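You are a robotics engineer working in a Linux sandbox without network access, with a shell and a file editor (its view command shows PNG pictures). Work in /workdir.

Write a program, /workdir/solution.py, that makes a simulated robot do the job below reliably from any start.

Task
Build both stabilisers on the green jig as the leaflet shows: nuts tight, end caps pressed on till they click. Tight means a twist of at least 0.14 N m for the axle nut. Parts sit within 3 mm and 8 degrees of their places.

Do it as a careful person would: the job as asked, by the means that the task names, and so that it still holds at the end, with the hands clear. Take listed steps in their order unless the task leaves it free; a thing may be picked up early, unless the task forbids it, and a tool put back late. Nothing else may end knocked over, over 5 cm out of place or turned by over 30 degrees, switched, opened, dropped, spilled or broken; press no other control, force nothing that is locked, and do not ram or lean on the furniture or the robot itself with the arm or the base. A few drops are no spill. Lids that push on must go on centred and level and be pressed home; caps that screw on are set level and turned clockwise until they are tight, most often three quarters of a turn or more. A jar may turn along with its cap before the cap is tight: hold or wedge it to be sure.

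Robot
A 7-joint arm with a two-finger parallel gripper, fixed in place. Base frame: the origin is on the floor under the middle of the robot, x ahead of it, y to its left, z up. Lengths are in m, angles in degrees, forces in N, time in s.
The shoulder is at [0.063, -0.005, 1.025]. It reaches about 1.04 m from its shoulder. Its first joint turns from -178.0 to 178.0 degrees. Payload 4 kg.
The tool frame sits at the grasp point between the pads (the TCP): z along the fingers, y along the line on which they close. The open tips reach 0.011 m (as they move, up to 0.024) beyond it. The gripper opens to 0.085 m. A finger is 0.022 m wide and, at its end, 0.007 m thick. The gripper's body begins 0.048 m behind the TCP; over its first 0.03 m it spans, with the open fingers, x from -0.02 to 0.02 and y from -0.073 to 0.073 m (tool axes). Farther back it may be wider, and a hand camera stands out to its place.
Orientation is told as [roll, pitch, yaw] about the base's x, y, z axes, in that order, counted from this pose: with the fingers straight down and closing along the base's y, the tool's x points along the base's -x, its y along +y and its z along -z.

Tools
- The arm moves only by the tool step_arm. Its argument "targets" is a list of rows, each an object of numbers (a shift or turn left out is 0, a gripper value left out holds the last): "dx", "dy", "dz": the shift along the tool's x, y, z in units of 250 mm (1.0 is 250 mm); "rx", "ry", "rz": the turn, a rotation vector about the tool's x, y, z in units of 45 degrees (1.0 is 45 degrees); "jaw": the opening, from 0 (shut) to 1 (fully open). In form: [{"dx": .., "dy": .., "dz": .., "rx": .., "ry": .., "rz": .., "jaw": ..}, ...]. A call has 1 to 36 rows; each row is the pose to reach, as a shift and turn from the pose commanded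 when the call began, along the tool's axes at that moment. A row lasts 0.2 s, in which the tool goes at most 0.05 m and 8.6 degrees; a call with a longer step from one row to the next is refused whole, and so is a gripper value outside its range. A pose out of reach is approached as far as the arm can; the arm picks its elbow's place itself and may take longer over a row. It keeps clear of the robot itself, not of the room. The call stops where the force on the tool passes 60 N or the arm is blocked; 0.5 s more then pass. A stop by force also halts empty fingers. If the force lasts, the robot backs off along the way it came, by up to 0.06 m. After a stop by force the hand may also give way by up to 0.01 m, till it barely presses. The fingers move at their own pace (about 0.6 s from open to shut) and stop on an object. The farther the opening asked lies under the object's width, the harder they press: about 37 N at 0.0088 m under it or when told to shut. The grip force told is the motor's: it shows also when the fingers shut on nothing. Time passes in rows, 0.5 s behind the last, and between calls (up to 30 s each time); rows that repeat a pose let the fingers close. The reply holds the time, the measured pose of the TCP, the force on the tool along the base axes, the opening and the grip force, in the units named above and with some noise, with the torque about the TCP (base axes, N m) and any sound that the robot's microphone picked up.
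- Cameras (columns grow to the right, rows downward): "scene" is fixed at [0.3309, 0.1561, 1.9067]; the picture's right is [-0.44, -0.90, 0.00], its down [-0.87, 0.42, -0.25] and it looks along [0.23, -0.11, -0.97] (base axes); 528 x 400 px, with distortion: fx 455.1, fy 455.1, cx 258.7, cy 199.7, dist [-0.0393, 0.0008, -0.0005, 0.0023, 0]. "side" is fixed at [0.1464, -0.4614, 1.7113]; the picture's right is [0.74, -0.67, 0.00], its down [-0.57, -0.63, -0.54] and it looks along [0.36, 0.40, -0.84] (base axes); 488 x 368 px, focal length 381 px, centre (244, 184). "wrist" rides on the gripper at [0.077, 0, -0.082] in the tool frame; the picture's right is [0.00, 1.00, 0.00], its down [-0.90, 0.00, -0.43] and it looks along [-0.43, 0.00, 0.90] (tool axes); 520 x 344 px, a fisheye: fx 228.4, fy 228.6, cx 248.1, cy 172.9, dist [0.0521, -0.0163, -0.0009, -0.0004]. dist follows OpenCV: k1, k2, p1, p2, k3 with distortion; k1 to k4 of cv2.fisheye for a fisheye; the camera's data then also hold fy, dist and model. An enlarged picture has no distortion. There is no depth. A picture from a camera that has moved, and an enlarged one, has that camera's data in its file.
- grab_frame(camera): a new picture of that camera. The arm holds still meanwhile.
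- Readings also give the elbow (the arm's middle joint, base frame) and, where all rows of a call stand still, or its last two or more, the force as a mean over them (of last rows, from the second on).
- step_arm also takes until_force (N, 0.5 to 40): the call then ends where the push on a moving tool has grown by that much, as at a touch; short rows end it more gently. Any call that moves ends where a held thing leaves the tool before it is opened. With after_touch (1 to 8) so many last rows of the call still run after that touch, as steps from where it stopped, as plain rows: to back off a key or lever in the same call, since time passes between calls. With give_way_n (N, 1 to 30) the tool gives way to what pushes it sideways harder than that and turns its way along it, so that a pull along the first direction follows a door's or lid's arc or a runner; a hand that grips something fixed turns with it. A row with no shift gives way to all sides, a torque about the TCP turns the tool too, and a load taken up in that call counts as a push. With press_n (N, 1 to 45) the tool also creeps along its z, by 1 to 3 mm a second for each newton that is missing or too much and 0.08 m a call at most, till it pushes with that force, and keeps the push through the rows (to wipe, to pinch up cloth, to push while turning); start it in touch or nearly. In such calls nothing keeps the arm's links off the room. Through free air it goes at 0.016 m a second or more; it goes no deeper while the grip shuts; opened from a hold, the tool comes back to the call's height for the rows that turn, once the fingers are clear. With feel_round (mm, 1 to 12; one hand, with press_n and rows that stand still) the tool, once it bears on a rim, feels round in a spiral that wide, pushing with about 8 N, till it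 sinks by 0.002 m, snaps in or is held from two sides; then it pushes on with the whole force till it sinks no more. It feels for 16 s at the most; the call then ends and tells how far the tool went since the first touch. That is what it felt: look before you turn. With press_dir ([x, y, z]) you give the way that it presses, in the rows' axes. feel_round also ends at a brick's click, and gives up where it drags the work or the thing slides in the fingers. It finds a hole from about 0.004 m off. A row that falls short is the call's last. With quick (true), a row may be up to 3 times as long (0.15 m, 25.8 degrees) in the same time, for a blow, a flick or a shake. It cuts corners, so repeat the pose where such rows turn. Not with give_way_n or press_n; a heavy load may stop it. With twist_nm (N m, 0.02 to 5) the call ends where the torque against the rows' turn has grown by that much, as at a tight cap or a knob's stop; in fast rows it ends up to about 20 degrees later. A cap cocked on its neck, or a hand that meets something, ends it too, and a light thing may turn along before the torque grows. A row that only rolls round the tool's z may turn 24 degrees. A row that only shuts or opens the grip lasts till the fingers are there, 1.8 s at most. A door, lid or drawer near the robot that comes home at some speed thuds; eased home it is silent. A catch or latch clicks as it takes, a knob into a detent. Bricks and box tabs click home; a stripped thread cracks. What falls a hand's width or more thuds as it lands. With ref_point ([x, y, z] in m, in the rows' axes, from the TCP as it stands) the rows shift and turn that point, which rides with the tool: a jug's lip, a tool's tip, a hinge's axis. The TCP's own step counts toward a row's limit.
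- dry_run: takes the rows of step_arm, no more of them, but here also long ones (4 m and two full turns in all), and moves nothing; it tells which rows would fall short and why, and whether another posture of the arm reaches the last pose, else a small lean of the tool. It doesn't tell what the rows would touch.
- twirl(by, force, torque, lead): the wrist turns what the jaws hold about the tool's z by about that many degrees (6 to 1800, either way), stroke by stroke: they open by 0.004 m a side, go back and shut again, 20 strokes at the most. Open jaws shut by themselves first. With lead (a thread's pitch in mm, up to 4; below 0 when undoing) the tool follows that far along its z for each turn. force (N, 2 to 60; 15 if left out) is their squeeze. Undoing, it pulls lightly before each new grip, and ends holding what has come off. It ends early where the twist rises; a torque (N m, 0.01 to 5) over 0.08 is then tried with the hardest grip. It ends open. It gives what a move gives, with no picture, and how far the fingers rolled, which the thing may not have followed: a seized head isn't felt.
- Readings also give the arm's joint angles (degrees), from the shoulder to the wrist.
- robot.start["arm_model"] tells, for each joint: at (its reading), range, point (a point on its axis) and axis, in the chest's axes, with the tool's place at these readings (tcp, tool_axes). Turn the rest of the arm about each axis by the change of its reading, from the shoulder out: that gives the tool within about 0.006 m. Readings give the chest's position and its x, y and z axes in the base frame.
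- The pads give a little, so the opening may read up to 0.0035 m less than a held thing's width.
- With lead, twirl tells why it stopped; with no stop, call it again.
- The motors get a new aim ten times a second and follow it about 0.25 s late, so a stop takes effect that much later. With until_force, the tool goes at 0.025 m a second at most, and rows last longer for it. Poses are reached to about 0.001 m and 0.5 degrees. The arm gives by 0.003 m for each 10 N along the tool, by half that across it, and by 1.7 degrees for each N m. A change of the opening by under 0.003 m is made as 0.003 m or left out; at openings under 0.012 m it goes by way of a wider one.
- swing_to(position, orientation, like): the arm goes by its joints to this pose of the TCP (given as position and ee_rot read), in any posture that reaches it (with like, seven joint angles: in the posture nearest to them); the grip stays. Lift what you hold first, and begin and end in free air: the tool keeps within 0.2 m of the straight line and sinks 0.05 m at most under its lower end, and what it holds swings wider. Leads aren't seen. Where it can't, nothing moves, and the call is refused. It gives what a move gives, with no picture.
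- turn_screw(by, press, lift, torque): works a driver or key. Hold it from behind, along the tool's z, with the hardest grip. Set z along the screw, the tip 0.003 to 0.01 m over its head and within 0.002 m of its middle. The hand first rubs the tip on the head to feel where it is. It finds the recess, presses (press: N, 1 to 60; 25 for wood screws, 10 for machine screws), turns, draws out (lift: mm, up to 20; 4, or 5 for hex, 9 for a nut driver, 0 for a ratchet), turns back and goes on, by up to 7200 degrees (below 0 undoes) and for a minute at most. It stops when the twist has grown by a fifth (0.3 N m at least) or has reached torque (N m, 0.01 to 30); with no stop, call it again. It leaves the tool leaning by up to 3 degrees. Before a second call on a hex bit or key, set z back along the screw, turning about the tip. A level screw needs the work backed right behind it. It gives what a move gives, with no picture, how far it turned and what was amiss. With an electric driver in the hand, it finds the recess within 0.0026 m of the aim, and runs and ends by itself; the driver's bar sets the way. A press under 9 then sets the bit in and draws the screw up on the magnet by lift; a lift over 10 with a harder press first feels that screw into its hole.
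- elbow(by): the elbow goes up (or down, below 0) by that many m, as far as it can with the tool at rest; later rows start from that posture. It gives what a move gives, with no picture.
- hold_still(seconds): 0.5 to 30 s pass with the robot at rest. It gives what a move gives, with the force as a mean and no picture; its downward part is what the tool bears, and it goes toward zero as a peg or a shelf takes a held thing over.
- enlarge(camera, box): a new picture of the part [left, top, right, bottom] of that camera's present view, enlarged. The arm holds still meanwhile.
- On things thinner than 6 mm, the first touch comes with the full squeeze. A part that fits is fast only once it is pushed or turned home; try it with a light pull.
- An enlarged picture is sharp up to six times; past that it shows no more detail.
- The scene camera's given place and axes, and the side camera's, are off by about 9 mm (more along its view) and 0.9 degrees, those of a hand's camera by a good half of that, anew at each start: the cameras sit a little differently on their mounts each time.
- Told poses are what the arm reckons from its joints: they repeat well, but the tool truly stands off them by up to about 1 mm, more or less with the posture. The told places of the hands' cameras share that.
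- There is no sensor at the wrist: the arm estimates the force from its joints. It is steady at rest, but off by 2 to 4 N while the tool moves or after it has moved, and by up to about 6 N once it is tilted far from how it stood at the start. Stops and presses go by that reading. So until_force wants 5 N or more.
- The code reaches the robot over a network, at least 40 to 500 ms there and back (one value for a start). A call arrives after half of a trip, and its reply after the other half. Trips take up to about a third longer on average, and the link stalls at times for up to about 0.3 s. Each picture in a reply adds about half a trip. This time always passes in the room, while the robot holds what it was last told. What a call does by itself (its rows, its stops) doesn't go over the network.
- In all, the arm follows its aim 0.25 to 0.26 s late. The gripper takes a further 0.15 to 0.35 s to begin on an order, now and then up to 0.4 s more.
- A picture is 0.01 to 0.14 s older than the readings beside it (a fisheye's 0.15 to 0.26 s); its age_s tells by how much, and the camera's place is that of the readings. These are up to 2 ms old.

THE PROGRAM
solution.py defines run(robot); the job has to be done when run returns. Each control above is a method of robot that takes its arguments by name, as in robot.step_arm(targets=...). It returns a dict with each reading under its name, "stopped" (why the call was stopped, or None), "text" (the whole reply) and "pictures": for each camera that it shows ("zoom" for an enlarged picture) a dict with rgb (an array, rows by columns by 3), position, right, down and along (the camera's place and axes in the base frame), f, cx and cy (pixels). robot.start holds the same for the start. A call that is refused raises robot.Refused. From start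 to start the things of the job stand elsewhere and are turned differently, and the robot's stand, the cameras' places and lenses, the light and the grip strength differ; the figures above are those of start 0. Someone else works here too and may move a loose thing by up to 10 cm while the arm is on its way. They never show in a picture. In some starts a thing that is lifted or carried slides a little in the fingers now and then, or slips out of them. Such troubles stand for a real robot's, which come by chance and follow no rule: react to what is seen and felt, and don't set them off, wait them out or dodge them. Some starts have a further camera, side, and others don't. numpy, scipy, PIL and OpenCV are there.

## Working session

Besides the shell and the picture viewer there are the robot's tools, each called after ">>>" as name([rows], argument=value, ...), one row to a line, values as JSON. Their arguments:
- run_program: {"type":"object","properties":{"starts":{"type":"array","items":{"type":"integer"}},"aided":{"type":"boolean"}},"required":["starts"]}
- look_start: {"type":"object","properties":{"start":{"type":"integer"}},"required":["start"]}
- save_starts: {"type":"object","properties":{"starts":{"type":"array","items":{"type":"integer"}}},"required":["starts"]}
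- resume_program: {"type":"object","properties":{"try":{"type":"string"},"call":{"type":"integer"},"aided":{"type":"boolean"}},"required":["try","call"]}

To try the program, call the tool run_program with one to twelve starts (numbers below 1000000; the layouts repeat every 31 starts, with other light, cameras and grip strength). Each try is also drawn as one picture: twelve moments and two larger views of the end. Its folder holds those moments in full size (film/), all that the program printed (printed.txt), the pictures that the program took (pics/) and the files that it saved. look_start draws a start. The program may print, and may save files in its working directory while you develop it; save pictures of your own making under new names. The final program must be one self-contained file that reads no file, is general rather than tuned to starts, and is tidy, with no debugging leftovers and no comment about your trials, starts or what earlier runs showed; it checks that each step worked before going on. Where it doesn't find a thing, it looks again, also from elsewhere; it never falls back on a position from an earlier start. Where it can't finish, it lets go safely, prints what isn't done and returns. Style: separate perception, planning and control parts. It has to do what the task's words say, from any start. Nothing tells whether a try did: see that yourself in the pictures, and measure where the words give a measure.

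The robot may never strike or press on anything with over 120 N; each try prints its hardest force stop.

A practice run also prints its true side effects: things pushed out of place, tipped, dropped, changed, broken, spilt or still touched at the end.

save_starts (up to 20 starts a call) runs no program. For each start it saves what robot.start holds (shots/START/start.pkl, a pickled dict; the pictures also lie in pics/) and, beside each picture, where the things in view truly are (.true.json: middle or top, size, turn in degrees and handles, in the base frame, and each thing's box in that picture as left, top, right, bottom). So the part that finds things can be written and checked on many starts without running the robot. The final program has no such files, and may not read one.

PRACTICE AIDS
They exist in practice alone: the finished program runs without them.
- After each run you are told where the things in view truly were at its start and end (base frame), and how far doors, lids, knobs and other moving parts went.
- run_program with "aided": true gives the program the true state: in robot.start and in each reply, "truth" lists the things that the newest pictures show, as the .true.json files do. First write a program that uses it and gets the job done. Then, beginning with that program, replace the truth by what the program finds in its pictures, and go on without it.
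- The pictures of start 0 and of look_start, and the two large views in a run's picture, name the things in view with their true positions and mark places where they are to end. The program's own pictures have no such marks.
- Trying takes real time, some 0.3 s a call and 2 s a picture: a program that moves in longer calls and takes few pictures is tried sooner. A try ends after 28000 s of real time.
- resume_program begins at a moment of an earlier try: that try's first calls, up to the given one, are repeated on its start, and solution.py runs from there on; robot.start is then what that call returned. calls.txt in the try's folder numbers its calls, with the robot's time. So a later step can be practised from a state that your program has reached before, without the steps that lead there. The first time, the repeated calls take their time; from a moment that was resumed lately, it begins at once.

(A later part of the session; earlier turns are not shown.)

```bash
cd /workdir && cat src/44_find.py
```

```text
def disc(size):
    return cv2.getStructuringElement(cv2.MORPH_ELLIPSE, (int(size) | 1,) * 2)


def find_jig(view):
    """The jig's pose, first from the size of a green patch and then from its edges, or None."""
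    mask = view.masks["green"].astype(np.uint8)
    mask = cv2.morphologyEx(mask, cv2.MORPH_OPEN, np.ones((3, 3), np.uint8))
    best, found = 0.4, None
    for contour in cv2.findContours(mask, cv2.RETR_EXTERNAL, cv2.CHAIN_APPROX_NONE)[0]:
        size = int(np.sqrt(cv2.contourArea(contour)) / 4)
        if size < 12:
            continue
        patch = cv2.morphologyEx(cv2.fillPoly(np.zeros_like(mask), [contour], 1), cv2.MORPH_OPEN, disc(size))
        if not patch.any():
            continue
        flat = view.on_plane(np.argwhere(patch)[:, ::-1], view.eye - UP) - view.eye
        centre, sides, angle = cv2.minAreaRect(flat[:, :2].astype(np.float32))
        depth = np.sqrt(np.prod((JIG.high - JIG.low)[:2]) / np.prod(sides))
        yaw = angle + 90 * (sides[1] > sides[0])
        guesses = [shift(*(view.eye + depth * scale * np.r_[centre, -1])) @ turn("z", yaw + half + extra)
                   for scale in (0.97, 1, 1.03, 1.06, 1.09) for half in (0, 180) for extra in (-3, 0, 3)]
        pose = max((slide([view], JIG, guess, 30, 3) for guess in guesses), key=first)[1]
        share, pose = refine([view], JIG, pose, (20, 20, 20, 0, 0, 5), reach=6)
        if share > best:
            best, found = share, pose
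    return found


def find_board(views, jig, side):
    """The kit board on this side of the jig, as its shape and pose, or None."""
    shape, middle = board_shape(side), jig @ shift(side * 330, -110, BOARD_HEIGHT - PLATE_HEIGHT)
    views = [view for view in views if view.shows(view.project(placed(middle, shape.hull))).mean() > 0.05]
    guesses = [slide(views, shape, middle @ turn("z", yaw), 70, 2.5) for yaw in np.arange(-18, 18.1, 1.5)]
    fits = [refine(views, shape, pose, (9, 9, 0, 0, 0, 3), reach=3) for _, pose in sorted(guesses, key=first)[-4:]]
    share, pose = max(fits, key=first)
    return (shape, pose) if share > 0.15 else None


@functools.cache
def resting_poses(kind, upright):
    """The ways that a part may rest on the origin, either upright or not. Each comes once for
    every point along the part's spine; these points are given too."""
    def spread(tilts, yaws, spins=(0,)):
        return [turn("z", yaw) @ turn("y", tilt) @ turn("z", spin)
                for tilt, yaw, spin in itertools.product(tilts, yaws, spins)]

    spine = [kind.shape.middle]
    if kind is BRACKET:
        spine = [(0, y, np.interp(y, (32, 93), (2, 62))) for y in range(-6, 140, 8)]
        rests = [(0, 0)] if upright else [(0, -10), (0, -19), (0, -28), (0, 10), (90, 0), (-90, 0), (180, -28)]
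        turns = [turn("z", yaw) @ turn("y", roll) @ turn("x", pitch) for yaw in range(0, 360, 3) for roll, pitch in rests]
    elif kind is BOLT:
        spine = [(0, 0, z) for z in range(8, 88, 7)]
        turns = spread([0], [0]) if upright else spread([7, 14, 22, 30, 40, 50, 60, 72, 85, 95], range(0, 360, 4))
    elif kind is WHEEL:
        spine = [(0, 0, 30)]
        turns = spread([0], [0]) + spread([10], range(0, 360, 60)) if upright else spread([22, 164], range(0, 360, 30))
    elif upright:
        turns = spread([0, 180] if kind is CAP else [0], [0], range(0, kind.period or 1, 12))
    else:
        turns = spread([90], range(0, 180 if kind.reversible else 360, 15))
        turns += spread([35], range(0, 360, 45), range(0, kind.period or 1, 30))
    poses = []
    for pose in turns:
        points = placed(pose, kind.shape.hull)
        lowest = points[:, 2].min()
        poses.append(shift(*-points[points[:, 2] < lowest + 1, :2].mean(0), -lowest) @ pose)
    return np.repeat(poses, len(spine), axis=0), np.vstack([placed(pose, spine) for pose in poses])


class Search:
    """Looks for parts in one view: patches of their colour suggest them, and their edges decide."""

    def __init__(self, view, ground, bench):
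        self.view, self.ground, self.bench = view, ground, bench
        self.middle = view.on_plane(np.array(view.rgb.shape[1::-1]) / 2, bench * UP)
        self.explained = np.zeros(view.rgb.shape[:2], np.uint8)
        self._patches = {}

    def explain(self, part):
        """No other part is sought where this one shows."""
        view, shape = self.view, part.kind.shape
        for solid in shape.solids:
            pixels = view.project(placed(part.pose, solid.edges(1e4 * UP, 3)[0]))
            cv2.fillConvexPoly(self.explained, cv2.convexHull(np.round(pixels).astype(np.int32)), 1)

    def patches(self, colour):
        """The mask of the patches too wide for a part, and the thickest pixels of the others."""
        if colour not in self._patches:
            mask, cell = self.view.masks[colour], 1.5
            scale = self.view.pixel_size(self.middle) / cell
            small = cv2.resize(mask.astype(np.uint8), None, fx=scale, fy=scale, interpolation=cv2.INTER_AREA)
            wide = cv2.morphologyEx(cv2.morphologyEx(small, cv2.MORPH_CLOSE, disc(3)), cv2.MORPH_OPEN, disc(44 / cell))
            filled = cv2.morphologyEx(small & ~wide, cv2.MORPH_CLOSE, disc(13 / cell))
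            heat = cv2.GaussianBlur(filled.astype(np.float32), (0, 0), 5 / cell, borderType=cv2.BORDER_CONSTANT)
            peaks = (heat >= cv2.dilate(heat, disc(15 / cell))) & (heat > 0.3)
            seeds = (cv2.connectedComponentsWithStats(peaks.astype(np.uint8))[3][1:] + 0.5) / scale - 0.5
            self._patches[colour] = cv2.resize(wide, mask.shape[::-1]) > 0, seeds[self.view.shows(seeds)]
        return self._patches[colour]

    def is_open(self, seed):
        return not self.explained[int(seed[1]), int(seed[0])]

    def seeds(self, kind):
        seeds = []
        for colour in STEEL if kind.colours[0] in STEEL else kind.colours[:1]:
            seeds += [seed for seed in self.patches(colour)[1] if self.is_open(seed) and
                      all(norm(seed - other) * self.view.pixel_size(self.middle) > 3 for other in seeds)]
        return seeds

    def likeness(self, kind, pose):
        """How well the part's silhouette and the patch of its colours cover each other."""
        view = self.view
        inside = view.silhouette(kind.shape, pose)
        around = cv2.dilate(inside, view.brush(7, pose[:3, 3])) > inside
        coloured = np.any([view.masks[colour] for colour in kind.colours], axis=0)
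        spill = (around & coloured & ~self.patches(kind.colours[0])[0] & (self.explained == 0)).sum()
        return (inside & coloured).sum() / (inside.sum() + 0.5 * spill + 1)

    def guesses(self, kind, seed, upright):
        """The resting poses at the seed that cover the most of the part's colours."""
        view, shape = self.view, kind.shape
        poses, marks = resting_poses(kind, upright)
        feet = np.array([view.on_plane(seed, marks + (self.bench + level) * UP) - marks
                         for level in (PLATE_HEIGHT, BOARD_HEIGHT, 0)])
        misfits = [np.abs(self.ground.heights(foot, 2 * (kind is WASHER)) - foot[:, 2]) // 2 for foot in feet]
        poses = poses.copy()
        poses[:, :3, 3] += feet[np.argmin(misfits, axis=0), np.arange(len(poses))]
        chosen = np.linspace(0, len(shape.points) - 1, 150).astype(int)
        turns = poses[:, :3, :3].transpose(0, 2, 1)
        pixels = view.project(shape.points[chosen] @ turns + poses[:, None, :3, 3]).astype(np.float32)
        facing = np.maximum(-(turns @ unit(view.rays(seed))) @ shape.normals[chosen].T, 0)
        coloured = np.any([view.masks[colour] for colour in kind.colours], axis=0)
        worth = np.where(self.patches(kind.colours[0])[0], 0, 2 * coloured - 1).astype(np.float32)
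        cover = (facing * cv2.remap(worth, pixels[..., 0], pixels[..., 1], cv2.INTER_NEAREST)).sum(1)
        return poses[np.argsort(-cover)[:12 if upright else 60]]

    def fitted(self, kind, guess, upright):
        view, shape = self.view, kind.shape
        tilt = 8 * (kind is WHEEL or not upright)
        share, pose = refine([view], shape, guess, (3, 3, shape.radius / 25, tilt, tilt, 8), reach=1 + shape.radius / 25)
        shown = view.shows(view.project(placed(pose, shape.points))).mean()
        return Part(kind, pose, share * np.sqrt(self.likeness(kind, pose) * shown))

    def candidates(self, kind, upright):
        """(part, seed) pairs for the open patches that may be such a part."""
        grain = 0.6 + kind.shape.radius / 90
        for seed in self.seeds(kind):
            matches = [slide([self.view], kind.shape, guess, 7, grain) for guess in self.guesses(kind, seed, upright)]
            for match, pose in sorted(matches, key=first)[-1 if upright else -3:]:
                if match > 0.2:
                    yield self.fitted(kind, pose, upright), seed


def find_parts(views, scene, wanted=None):
    """The parts that the views show besides the known ones; wanted tells how many of each kind at most."""
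    ground = scene.ground()
    searches = [Search(view, ground, scene.bench) for view in views]
    for search, part in itertools.product(searches, scene.loose + scene.fitted):
        search.explain(part)
    wanted, found, pool = Counter(wanted or scene.missing()), [], []
    large, small = [WHEEL, BRACKET], [BOLT, BUSH, WASHER, SPACER, NUT, CAP]
    for kinds, upright, least in [(large, True, 0.45), (small, True, 0.45), (large + small, False, 0.3)]:
        pool += [(part, search, seed) for kind in kinds if wanted[kind] for search in searches
                 for part, seed in search.candidates(kind, upright)]
        for part, search, seed in sorted(pool, key=lambda entry: -entry[0].score):
            if part.score > least and wanted[part.kind] and search.is_open(seed):
                found.append(part)
                wanted[part.kind] -= 1
                for other in searches:
                    other.explain(part)
    return found


def pinpoint(views, part):
    """The part fitted afresh to views from several sides, scored by the view that agrees least."""
    kind, shape = part.kind, part.kind.shape
    grain = 0.5 + shape.radius / 80

    def matched(pose, heights):
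        return max((slide(views, shape, raised(pose, z), 7 + 0.4 * abs(z), grain) for z in heights), key=first)

    def turned(pose, axis, angles):
        pivot = shift(*placed(pose, shape.middle)) @ turn("z", heading(pose[:3, 2]))
        return [pivot @ turn(axis, angle) @ inverse(pivot) @ pose for angle in angles]

    def fitted(pose):
        pose = refine(views, shape, pose, (3, 3, 3, 8, 8, 8), reach=3 * grain)[1]
        upright = np.radians(tilt_of(pose)) * shape.radius < 1.1
        if kind is BOLT:
            pose = turned_to_head(views, pose)
        slack = (2, 2, 2, 0, 0, 4) if upright else (2, 2, 2, 4, 4, 4)
        pose = refine(views, shape, levelled(pose) if upright else pose, slack, reach=1.5 * grain)[1]
        return Part(kind, pose, min(support([Outline(view, shape, pose)], pose) for view in views))

    flips = turned(part.pose, "y", (0, 180) if kind is CAP else (0,))
    guesses = [matched(pose, range(-24, 43, 3))[1] for pose in flips]
    if tilt_of(part.pose) > 3:
        angles = np.arange(-7, 8) * min(150 / shape.radius, 6)
        headed = max((matched(pose, [0]) for pose in turned(guesses[0], "z", angles)), key=first)[1]
        tipped = [matched(pose, range(-12, 13, 3)) for pose in turned(headed, "y", angles)]
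        guesses += [pose for _, pose in sorted(tipped, key=first)[-6:]]
    return max(map(fitted, guesses), key=lambda fit: fit.score)


def find_held(views, kind, expected):
    """The part in the fingers, where it may have slid or swivelled from its expected pose."""
    shape, tool = kind.shape, views[0].tool
    pads = frame(tool[:3, :3], placed(expected, (0, *np.mean(kind.grip, axis=0))))
    step, grain = min(150 / shape.radius, 8), 0.5 + shape.radius / 80
    swivels = np.arange(-(40 // step), 40 // step + 1) * step
    guesses = [pads @ turn("y", swivel) @ inverse(pads) @ expected @ turn("z", spin)
               for swivel in swivels for spin in ((0, 30) if kind is NUT else (0,))]
    moved = [slide(views, shape, guess, min(shape.radius, 30), grain, tool[:3, [0, 2]].T) for guess in guesses]
    fits = [Part(kind, *refine(views, shape, guess, (2, 0.5, 2, 0.5, 3, 0.5), tool[:3, :3], 2 * grain)[::-1])
            for guess in [expected] + [pose for _, pose in sorted(moved, key=first)[-2:]]]
    return max(fits, key=lambda fit: fit.score + 0.06 * (fit is fits[0]))


def find_on_bolt(view, kind, seat, top):
    """The part as it best fits the view anywhere from its seat up to this far above it."""
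    spins = range(0, 60, 10) if kind is NUT else (0,)
    grain = 0.4 + kind.shape.radius / 100
    pose = max((slide([view], kind.shape, raised(seat, z) @ turn("z", spin), 1, grain)
                for z in np.arange(-1, top, 1.5 * grain) for spin in spins), key=first)[1]
    return Part(kind, *refine([view], kind.shape, pose, (0.3, 0.3, 2, 2, 2, 4))[::-1])


def coverage(views, colours, points, size):
    """For each point, the greatest share that these colours have of a square round it in any view."""
    shares = np.zeros(len(points))
    for view in views:
        side = len(view.brush(size, view.on_plane(view.centre, points[0])))
        mask = np.any([view.masks[colour] for colour in colours], axis=0)
        share, pixels = cv2.blur(mask.astype(np.float32), (side, side)), view.project(points)
        shown = view.shows(pixels, side / 3)
        shares[shown] = np.maximum(shares[shown], share[tuple(pixels[shown].astype(int).T[::-1])])
    return shares


def chart(views, jig):
    """Places on the bench with nothing but wood round them, and places taken up by strange things."""
    def grid(step, height):
        return placed(jig, list(itertools.product(range(-640, 641, step), range(-220, 161, step), [height])))

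    spots, clutter = grid(20, -PLATE_HEIGHT), grid(8, 0)
    return (spots[coverage(views, ("wood",), spots, 90) > 0.85],
            clutter[coverage(views, ("wood", "green", "steel", "black"), clutter, 40) < 0.5])
```

```bash
cd /workdir && cat src/50_plan.py src/60_arm.py
```

```text
# ======================================================================================
# Planning
# ======================================================================================

class Reach:
    """Which poses of the tool the arm takes with ease, elbow up."""
    UPPER_ARM, FOREARM, HAND = 420.0, 314.0, 310.0

    def __init__(self, start):
        joints = np.array(start["arm_model"]["point"])
        self.shoulder = 1000 * (np.array(start["chest position"]) + (*joints[0][:2], joints[1][2]))

    def bearing(self, point):
        return heading(point[:2] - self.shoulder[:2])

    def coordinates(self, pose):
        """The wrist's bearing, distance and height from the shoulder, then the tool's tilt
        (two values) and its roll, which is nought with the camera on the far side."""
        wrist = placed(pose, (0, 0, -self.HAND)) - self.shoulder
        axes = (turn("z", -heading(wrist)) @ pose)[:3, :3]
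        tilt = swing(-UP, axes[:, 2])
        return np.r_[heading(wrist), norm(wrist[:2]), wrist[2],
                     Rotation.from_matrix(tilt).as_rotvec(degrees=True)[:2], heading(tilt.T @ axes[:, 0])]

    def pose_at(self, coordinates):
        bearing, distance, height, tilt_x, tilt_y, roll = coordinates
        return (shift(*self.shoulder) @ turn("z", bearing) @ small_motion([distance, 0, height, tilt_x, tilt_y, 0])
                @ turn("z", roll + 180) @ POINTING_DOWN @ shift(z=self.HAND))

    def strain(self, pose):
        """Nought in the middle of the joints' ranges, a few near their ends, infinite beyond."""
        wrist = placed(pose, (0, 0, -self.HAND)) - self.shoulder
        span = norm(wrist)
        if not 295 < span < 724:
            return np.inf
        elevation, excess = np.arcsin(wrist[2] / span), self.UPPER_ARM ** 2 - self.FOREARM ** 2
        upper_slope = np.degrees(elevation + np.arccos((span ** 2 + excess) / (2 * self.UPPER_ARM * span)))
        fore_slope = np.degrees(elevation - np.arccos((span ** 2 - excess) / (2 * self.FOREARM * span)))
        x, y, z = (turn("y", fore_slope) @ turn("z", -heading(wrist)) @ pose)[:3, :3].T
        hinge = np.array([0, -z[2], z[1]])
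        twist, bend, roll = heading(hinge[1:]), np.degrees(np.arccos(z[0])), heading((-hinge @ y, hinge @ x))
        shares = np.array([twist / 100, (bend - 62) / 50, roll / 150, max(upper_slope - 60, 0) / 22,
                           max(span - 660, 0) / 64])
        return (shares ** 4).sum() * 3 + shares[2] ** 2 if np.abs(shares).max() < 1 else np.inf


class Terrain:
    """A height map of the bench and all that stands on it, in 1 mm cells round the jig."""
    CORNER, SIZE = np.array([-850, -550]), np.array([1700, 1000])

    def __init__(self, jig, points):
        self._to_cells = shift(*-self.CORNER, jig[2, 3]) @ inverse(jig)
        heights = np.full(self.SIZE, jig[2, 3] - PLATE_HEIGHT, np.float32)
        np.maximum.at(heights, self._cells(points), points[:, 2].astype(np.float32))
        self._maps = {0: cv2.morphologyEx(heights, cv2.MORPH_CLOSE, np.ones((3, 3), np.uint8))}

    def _cells(self, points):
        return tuple(np.clip(np.round(placed(self._to_cells, points)[:, :2]).astype(int), 0, self.SIZE - 1).T)

    def heights(self, points, margin):
        if margin not in self._maps:
            self._maps[margin] = cv2.dilate(self._maps[0], np.ones((2 * margin + 1,) * 2, np.uint8))
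        return self._maps[margin][self._cells(points)]

    def gap(self, points, margin):
        """How far the points could sink before one comes within margin beside something."""
        return (points[:, 2] - self.heights(points, margin)).min()


@dataclass
class Grasp:
    kind: Kind
    tool: np.ndarray  # the tool's pose
    part: np.ndarray  # the part's pose in the tool's frame
    width: float  # the part's width between the pads
    opening: float  # the jaws' opening on the way in
    least: float  # the narrowest opening at which they can still be holding the part

    @property
    def closing(self):
        """The opening to ask of the jaws. A hard squeeze would shoot a slipping cap out over its dome."""
        return self.least - 1.5 if self.kind is CAP else 0.0

    @property
    def lean(self):
        """The lean that the hand has when the part stands upright."""
        return heading(-self.part[[2, 0], 2])

    @property
    def is_across(self):
        """Whether the jaws close across the part's axis."""
        return abs(self.part[1, 2]) < 0.2

    def allows_fitting(self, tolerance=2.0):
        least, most = self.kind.leans
        return self.is_across and least - tolerance < self.lean < most + tolerance


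def leaning(yaw, lean):
    """The tool pointing down with its camera towards yaw; a positive lean lowers the camera."""
    return turn("z", yaw + 180) @ POINTING_DOWN @ turn("y", -lean)


def cheapest(options, surcharge, limit=np.inf):
    """Of (cost, option) pairs, the best once surcharge(option) = (cost, result) is added."""
    best = None
    for cost, option in sorted(options, key=first):
        if cost >= limit:
            break
        extra, result = surcharge(option)
        if cost + extra < limit:
            limit, best = cost + extra, result
    return limit, best


class Planner:
    """Chooses viewpoints, grasps, places and routes."""
    LIFT = 110.0  # the rise that has to be within reach above every grasp
    HEADROOM = 105.0  # long routes stay this far above the bench, for things that are not known
    CLUTTER_HEIGHT = 40.0
    LEANS = (-62.0, 37.0)  # how far the hand can lean close to the bench

    def __init__(self, reach, scene):
        self.reach, self.scene = reach, scene
        self.bumps = []  # poses that the tool could not get to, because it touched something

    def viewpoint(self, mount, point, distance, roll=0.0, lean=-20.0):
        """A tool pose from which the camera sees the point, as near to roll and lean as can be."""
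        options = []
        for extra_roll, extra_lean in itertools.product(range(-90, 91, 15), range(-45, 31, 5)):
            axes = leaning(self.reach.bearing(point) + roll + extra_roll, lean + extra_lean)
            pose = shift(*(point - placed(axes @ mount @ turn("x", 8), (0, 0, distance)))) @ axes
            options.append((abs(extra_roll) / 5 + abs(extra_lean) / 2, pose))
        terrain = self.scene.terrain()

        def check(tool):
            free = self.hand_gap(terrain, tool, FULL_OPENING, FULL_OPENING, margin=8) > 10
            return self.reach.strain(tool) if free else np.inf, tool

        return cheapest(options, check)[1]

    def route(self, start, last_joint, goal, opening, load):
        """Poses on the way from start to goal, as low as the hand and its load can safely go."""
        a, b = self.reach.coordinates(start), self.reach.coordinates(goal)
        a[5] = last_joint + wrapped(a[5] - last_joint)
        count = int(max(norm(goal[:3, 3] - start[:3, 3]) / 15, np.abs(b - a)[3:].max() / 5)) + 2
        poses = [self.reach.pose_at(coordinates) for coordinates in np.linspace(a, b, count)]
        if self.scene.jig is None:
            return poses
        terrain = self.scene.terrain()
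        width = int(round(opening / 5) * 5)
        body = np.vstack([finger_shape(width, width).hull[::3], hand_shape(width).hull, load])
        floor = self.scene.bench + self.HEADROOM * min(norm((goal - start)[:2, 3]) / 100, 1)
        heights = []
        for pose in poses:
            points = placed(pose, body)
            gap = min(terrain.gap(points, 18) - 25, points[:, 2].min() - floor)
            heights.append(pose[2, 3] - min(gap, 0))
        heights = np.minimum(np.maximum.accumulate(heights), np.maximum.accumulate(heights[::-1])[::-1])
        return [raised(pose, height - pose[2, 3]) for pose, height in zip(poses, heights)] + [goal]

    @staticmethod
    def hand_gap(terrain, tool, width, opening, margin=1):
        """How far the hand could sink from this pose without touching anything."""
        width, opening = int(round(width)), int(round(opening))
        return min(terrain.gap(placed(tool, finger_shape(width, opening).hull), margin),
                   terrain.gap(placed(tool, hand_shape(opening).hull), margin + 5) - 4)

    def _crowding(self, terrain, tool, width, opening):
        """Infinite where the hand would touch something, else a charge for near things."""
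        for margin, charge in ((1, np.inf), (3, 6.0), (8, 2.0)):
            if self.hand_gap(terrain, tool, width, opening, margin) < 0.6:
                return charge
        return 0.0

    @staticmethod
    def _pad_places(kind, lean):
        """Where the middle of the part's grip line may lie on the pads, from the middle of their
        ends. Each place is charged for how poorly the pads would cover that line, and for how far
        they would stand out below the part."""
        half = np.subtract(*kind.grip) / 2
        line = placed(inverse(leaning(90, lean)), along((0, *-half), (0, *half), 0.5))
        deepest = max(np.abs(line[:, 2]).max(), 5)
        places = []
        for across, bite in itertools.product((0, -3, 3, -6, 6, -8, 8, -14, 14), np.arange(deepest, -3, -1)):
            cover = np.clip((bite - line[:, 2]) / 3, 0, 1) * np.clip(10 - np.abs(line[:, 0] + across), 0, 1)
            lowest = placed(leaning(90, lean), [(-across - 11, 0, bite), (-across + 11, 0, bite)])[:, 2].min()
            below = max(-lowest - np.mean(kind.grip, axis=0)[1], 0) * (not kind.leans[0] <= lean <= kind.leans[1])
            if cover.mean() > 0.15 and (kind is not WHEEL or lowest > half[1] - 0.5):
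                places.append((20 * (1 - cover.mean()) + abs(across) / 2 + below, (across, bite)))
        return places

    def _effort(self, tool):
        """A charge for how awkward it is to grasp with the finger tips at this pose."""
        tilt, skew = angle_between(tool[:3, 2], -UP), abs(90 - angle_between(tool[:3, 1], UP))
        if tilt > 66 or skew > 14:
            return np.inf
        return self._strain(tool @ shift(z=-15)) + tilt / 4 + skew / 2

    def _strain(self, tool):
        return max(self.reach.strain(tool), self.reach.strain(raised(tool, self.LIFT)))

    def _surplus(self, lean):
        """How much more this lean is than the hand can undo when it sets the part down."""
        return lean - np.clip(lean, *self.LEANS)

    def _stagings(self, kind, lean):
        """How often a part held with this lean has to be set down before it can be fitted."""
        if kind.leans[0] <= lean <= kind.leans[1]:
            return 0
        return 1 + np.searchsorted([kind.steadiness, 105], abs(self._surplus(lean)))

    def _side_grips(self, kind, pose):
        """The ways to take the part across its axis: (cost, (part, attitude, widths, pad places))."""
        upright = tilt_of(pose) < 30
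        widths = kind.width, 2 * kind.shape.high[1] if kind is NUT and not upright else kind.width
        if kind is BRACKET:
            yaws = [90]
        elif kind is NUT and upright:
            yaws = range(30, 360, 60)
        else:
            yaws = heading(pose[2, :2]) + np.arange(0, 360, 15 if upright else 10)
        for lean in range(-45, kind.leans[1] + 1, 5) if kind in (WHEEL, BRACKET) else range(-180, 180, 5):
            detour = 60 * self._stagings(kind, lean) + min(abs(self._surplus(lean)), 20) + abs(lean) / 4
            places = self._pad_places(kind, lean)
            for yaw in yaws:
                attitude = pose @ shift(0, *np.mean(kind.grip, axis=0)) @ leaning(yaw, lean)
                yield detour + self._effort(attitude), (pose, attitude, widths, places)

    def _rough_grips(self, part):
        """The ways to take a lying part by its ends or askew, which only serves to get it out of a corner."""
        kind, axis = part.kind, heading(part.pose[:3, 2])
        points = placed(part.pose, kind.shape.hull)
        places = [(abs(across) + 3 * (5 - bite), (across, bite))
                  for across in (0, -4, 4) for bite in np.arange(5, 2 - kind.width / 2, -1)]
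        yaws = [yaw for yaw in range(0, 360, 10) if abs(wrapped(yaw, 90)) <= 20]
        for yaw, lean, skew in itertools.product(yaws, range(-50, 31, 5), range(-12, 13, 3)):
            attitude = shift(*part.middle) @ leaning(axis + yaw, lean) @ turn("x", skew)
            widths = min(kind.width, kind.height), np.ptp(points @ attitude[:3, 1])
            cost = 2 * abs(wrapped(yaw, 90)) + self._effort(attitude)
            deep = [(charge, place) for charge, place in places if place[1] >= 2 or yaw % 180 == 90]
            yield cost, (part.pose, attitude, widths, deep)

    def grasp(self, part):
        """The best grasp of a loose part, or None."""
        kind, scene = part.kind, self.scene
        terrain = scene.terrain(part)
        clutter = Terrain(scene.jig, scene.clutter + (self.CLUTTER_HEIGHT - PLATE_HEIGHT) * UP)

        def risk(tool, opening):
            points = placed(tool, finger_shape(int(opening), int(opening)).hull[::3])
            nearness = sum(max(1 - norm((tool - bump) * (30, 30, 30, 1)) / 12, 0) for bump in self.bumps)
            return 40 * np.sqrt(np.mean(points[:, 2] < clutter.heights(points, 8))) + 30 * nearness

        def settle(grip):
            pose, attitude, (least, width), places = grip

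            def check(choice):
                (across, bite), spare = choice
                tool = attitude @ shift(-across, 0, bite - tip_reach(width))
                grasp = Grasp(kind, tool, inverse(tool) @ pose, width, width + spare, least - 3)
                charge = self._crowding(terrain, tool, width, grasp.opening)
                return charge + risk(tool, grasp.opening) if charge < np.inf else charge, grasp

            if self.hand_gap(terrain, attitude @ shift(z=-tip_reach(width)), width, width + 8) < -40:
                return np.inf, None
            return cheapest([(cost + (16 - spare) / 2, (place, spare)) for cost, place in places for spare in (16, 8)],
                            check)

        grips = list(self._side_grips(kind, part.pose))
        if kind.reversible:
            grips += self._side_grips(kind, part.pose @ shift(z=kind.height) @ turn("x", 180))
        grasp = cheapest(grips, settle)[1]
        if grasp is None and kind.shape.radius < 30 and abs(tilt_of(part.pose) - 90) < 10:
            grasp = cheapest(self._rough_grips(part), settle)[1]
        return grasp

    def delivery(self, grasp, seat):
        """The tool's best pose with the part on its seat, or None."""
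        terrain = self.scene.terrain()

        def check(tool):
            shortfall = -self.hand_gap(terrain, tool, grasp.width + 5, grasp.width + 12)
            return self._strain(tool) + max(shortfall, 0), tool

        yaws = range(0, 360, grasp.kind.period or 10)
        return cheapest([(0, seat @ turn("z", yaw) @ inverse(grasp.part)) for yaw in yaws], check)[1]

    def _free_spots(self, terrain, room):
        """Some level places with this much room round them, the nearest to the jig first."""
        around = room * np.array(list(itertools.product((-1, 0, 1), (-1, 0, 1), (0,))))
        spots = [(*spot[:2], top) for spot, top in zip(self.scene.spots, terrain.heights(self.scene.spots, room))
                 if top - terrain.heights(spot + around, 0).min() < 1]
        return sorted(spots, key=lambda spot: norm(placed(inverse(self.scene.jig), spot)))[::len(spots) // 40 + 1]

    def _set_down_as(self, grasp, attitude):
        """Like set_down, for the tool in this attitude turned about the vertical."""
        kind, terrain, middle = grasp.kind, self.scene.terrain(), grasp.kind.shape.middle
        points = placed(attitude @ grasp.part, kind.shape.hull)
        foot = np.r_[placed(attitude @ grasp.part, middle)[:2], points[:, 2].min()]
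        spots = self._free_spots(terrain, int(norm((points - foot)[:, :2], axis=1).max()) + 12)
        tools = [shift(*spot) @ turn("z", yaw) @ shift(*-foot) @ attitude for spot in spots for yaw in range(0, 360, 20)]
        options = [(self._strain(tool) + norm((tool - self.scene.jig)[:2, 3]) / 60, tool) for tool in tools]

        def check(tool):
            fall = max(1 - self.hand_gap(terrain, tool, grasp.width, grasp.width + 14, margin=4), 0)
            return fall if fall < 12 else np.inf, (tool, fall)

        for _ in range(25):
            tool, fall = cheapest(options, check)[1] or (None, 0)
            if tool is None:
                break
            pose = tool @ grasp.part
            lying = tilt_of(pose) > 60
            axis = unit(pose[:3, 2] * (1, 1, 0)) if lying else UP
            part = Part(kind, frame(swing(pose[:3, 2], axis) @ pose[:3, :3], placed(pose, middle)) @ shift(*-middle))
            again = self.grasp(part)
            if again and again.is_across and self._stagings(kind, round(again.lean)) <= lying:
                return raised(tool, fall), part
            options = [(cost, other) for cost, other in options
                       if angle_between(other[:3, 1], tool[:3, 1]) > 25 or norm((other - tool)[:3, 3]) > 80]
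        return None

    def set_down(self, grasp):
        """The tool's pose for leaving the part on a free spot, upright if the hand can lean that
        far and else on its side, and the part as it will then lie; or None."""
        kind, upright = grasp.kind, inverse(grasp.part)
        attitudes = []
        if grasp.is_across and abs(self._surplus(grasp.lean)) <= kind.steadiness:
            attitudes += [upright @ turn("y", tip) for tip in
                          (self._surplus(grasp.lean), np.clip(grasp.lean, -kind.steadiness, kind.steadiness))]
        if kind not in (WHEEL, BRACKET):
            attitudes.append(min((leaning(0, lean) for lean in np.arange(*self.LEANS, 3)),
                                 key=lambda tool: abs(tilt_of(tool @ grasp.part) - 90) + 20 * tool[2, 2]))
        return next(filter(None, (self._set_down_as(grasp, attitude) for attitude in attitudes)), None)

# ======================================================================================
# Control: the arm and its camera
# ======================================================================================

class Arm:
    """Moves the tool and keeps its latest readings."""

    def __init__(self, robot):
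        self.robot = robot
        self.clicks = 0
        self._read(robot.start)
        self.aim = self.pose

    def _read(self, reply):
        self.pose = frame(Rotation.from_euler("xyz", reply["ee_rot"], degrees=True).as_matrix(),
                          1000 * np.array(reply["position"])) @ POINTING_DOWN
        self.opening = 1000 * reply["grip_width"]
        self.squeeze = reply["finger_force"]
        self.force = np.array(reply["wrist_force"])
        self.joints = np.array(reply["joint angles"])
        self.stopped = reply["stopped"] or ""
        self.clicks += any(line.startswith("heard") and "snap" in line for line in reply["text"].splitlines())
        self.settled = False

    def _send(self, poses, opening=None, touching=False, **options):
        """One row for each pose. Tells whether the arm went all the way. Rows count from the pose
        last commanded, which is not told: the aim stands for it and is corrected in free air."""
        for start in range(0, len(poses), 36):
            rows = []
            for pose in poses[start:start + 36]:
                values = motion_values(inverse(self.aim) @ pose) / [250, 250, 250, 45, 45, 45]
                rows.append(dict(zip(("dx", "dy", "dz", "rx", "ry", "rz"), values.tolist())))
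                if opening is not None:
                    rows[-1]["jaw"] = float(np.clip(opening / FULL_OPENING, 0, 1))
            self._read(self.robot.step_arm(targets=rows, **options))
            error = motion_values(inverse(pose) @ self.pose)
            trust = 1 if self.stopped else 0 if touching else 1 if norm(error) > 1.3 else 0.5
            self.aim = pose @ small_motion(trust * error)
            if self.stopped or norm(error) > 8:
                return False
        return True

    def _call(self, control, **arguments):
        """Use one of the robot's controls that chooses by itself where the tool ends."""
        self._read(control(**arguments))
        self.aim = self.pose

    def follow(self, path, step=40.0, turn_step=8.0, rest=0, **options):
        """Go through the poses of the path in rows no longer than step and turn_step."""
        path = [self.aim, *path]
        legs = [motion_values(inverse(a) @ b) for a, b in zip(path, path[1:])]
        marks = np.cumsum([0] + [max(norm(leg[:3]) / step, norm(leg[3:]) / turn_step, 1e-6) for leg in legs])
        poses = []
        for mark in np.linspace(0, marks[-1], int(np.ceil(marks[-1])) + 1)[1:]:
            leg = min(np.searchsorted(marks, mark), len(legs)) - 1
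            poses.append(path[leg] @ small_motion(legs[leg] * (mark - marks[leg]) / (marks[leg + 1] - marks[leg])))
        return self._send(poses + poses[-1:] * rest, **options)

    def move(self, goal, **options):
        return self.follow([goal], **options)

    def rise(self, height, **options):
        return self.move(raised(self.aim, height), **options)

    def ease(self, goal, **options):
        """Go to the goal slowly, and stop at a touch."""
        return self.move(goal, until_force=8, **options)

    def set_jaws(self, opening):
        self._send([self.aim], opening, touching=True)

    def wiggle(self, pivot, radius, twist):
        """Go twice round a small circle, twisting to and fro about the pivot."""
        start = self.aim
        self._send([shift(*pivot) @ shift(radius * np.cos(phase), radius * np.sin(phase))
                    @ turn("z", twist * np.sin(1.5 * phase)) @ shift(*-pivot) @ start
                    for phase in np.linspace(0, 4 * np.pi, 20)] + [start] * 2, touching=True)

    def press(self, force):
        self._call(self.robot.step_arm, targets=[{"dz": 0.0}] * 12, press_n=force)

    def twirl(self, angle, torque):
        """Screw on what is between the jaws. Tells whether the twist rose to this torque."""
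        self._call(self.robot.twirl, by=angle, lead=THREAD_LEAD, torque=torque)
        return "torque asked for" in self.stopped

    def raise_elbow(self):
        self._call(self.robot.elbow, by=0.3)

    def swing_to(self, pose, like):
        angles = Rotation.from_matrix((pose @ inverse(POINTING_DOWN))[:3, :3]).as_euler("xyz", degrees=True)
        self._call(self.robot.swing_to, position=(pose[:3, 3] / 1000).tolist(), orientation=angles.tolist(),
                   like=[float(angle) for angle in like])

    def settle(self):
        if not self.settled:
            self._read(self.robot.hold_still(seconds=0.5))
            self.settled = True


class Camera:
    """The hand camera. Its given place is off by a correction that has to be measured."""

    def __init__(self, robot, arm):
        self.robot, self.arm = robot, arm
        self.lens = robot.start["pictures"]["wrist"]
        self.given_mount = inverse(arm.pose) @ self._given_pose(self.lens)
        self.correction = np.eye(4)
        self.gains = np.ones(3, np.float32)
        self.pictures = 0

    @staticmethod
    def _given_pose(picture):
        axes = np.array([picture["right"], picture["down"], picture["along"]]).T
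        return frame(Rotation.from_matrix(axes).as_matrix(), 1000 * np.array(picture["position"]))

    @property
    def mount(self):
        return self.given_mount @ self.correction

    def _box(self, point, radius):
        """The part of the fisheye picture that holds a ball of this radius round the point."""
        local = placed(inverse(self.arm.pose @ self.mount), point)
        half = max(radius * norm(local) / local[2] ** 2, 0.19)
        corners = local[:2] / local[2] + half * np.array([(-1, -1), (1, -1), (1, 1), (-1, 1)])
        angle = np.arctan(norm(corners, axis=1, keepdims=True))
        bent = angle * np.polyval([*self.lens["dist"][::-1], 1], angle ** 2)
        pixels = (self.lens["cx"], self.lens["cy"]) + self.lens["f"] * bent * unit(corners)
        pixels = np.sort(np.clip(pixels, 0, self.lens["rgb"].shape[1::-1]), axis=0)
        return [int(round(value)) for value in (*pixels[1], *pixels[2])]

    def look(self, point, radius):
        self.arm.settle()
        picture = self.robot.enlarge(camera="wrist", box=self._box(point, radius))["pictures"]["zoom"]
        given = self._given_pose(picture)
        self.pictures += 1
        if self.pictures <= 10:
            change = motion_values(inverse(self.arm.pose @ self.given_mount) @ given)
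            self.given_mount = self.given_mount @ small_motion(change / self.pictures)
        tool, opening = given @ inverse(self.given_mount), int(round(self.arm.opening))
        return View(np.asarray(picture["rgb"]) * self.gains, given @ self.correction, picture["f"],
                    (picture["cx"] - 0.5, picture["cy"] - 0.5), tool, [(finger_shape(opening, opening), tool)])
```

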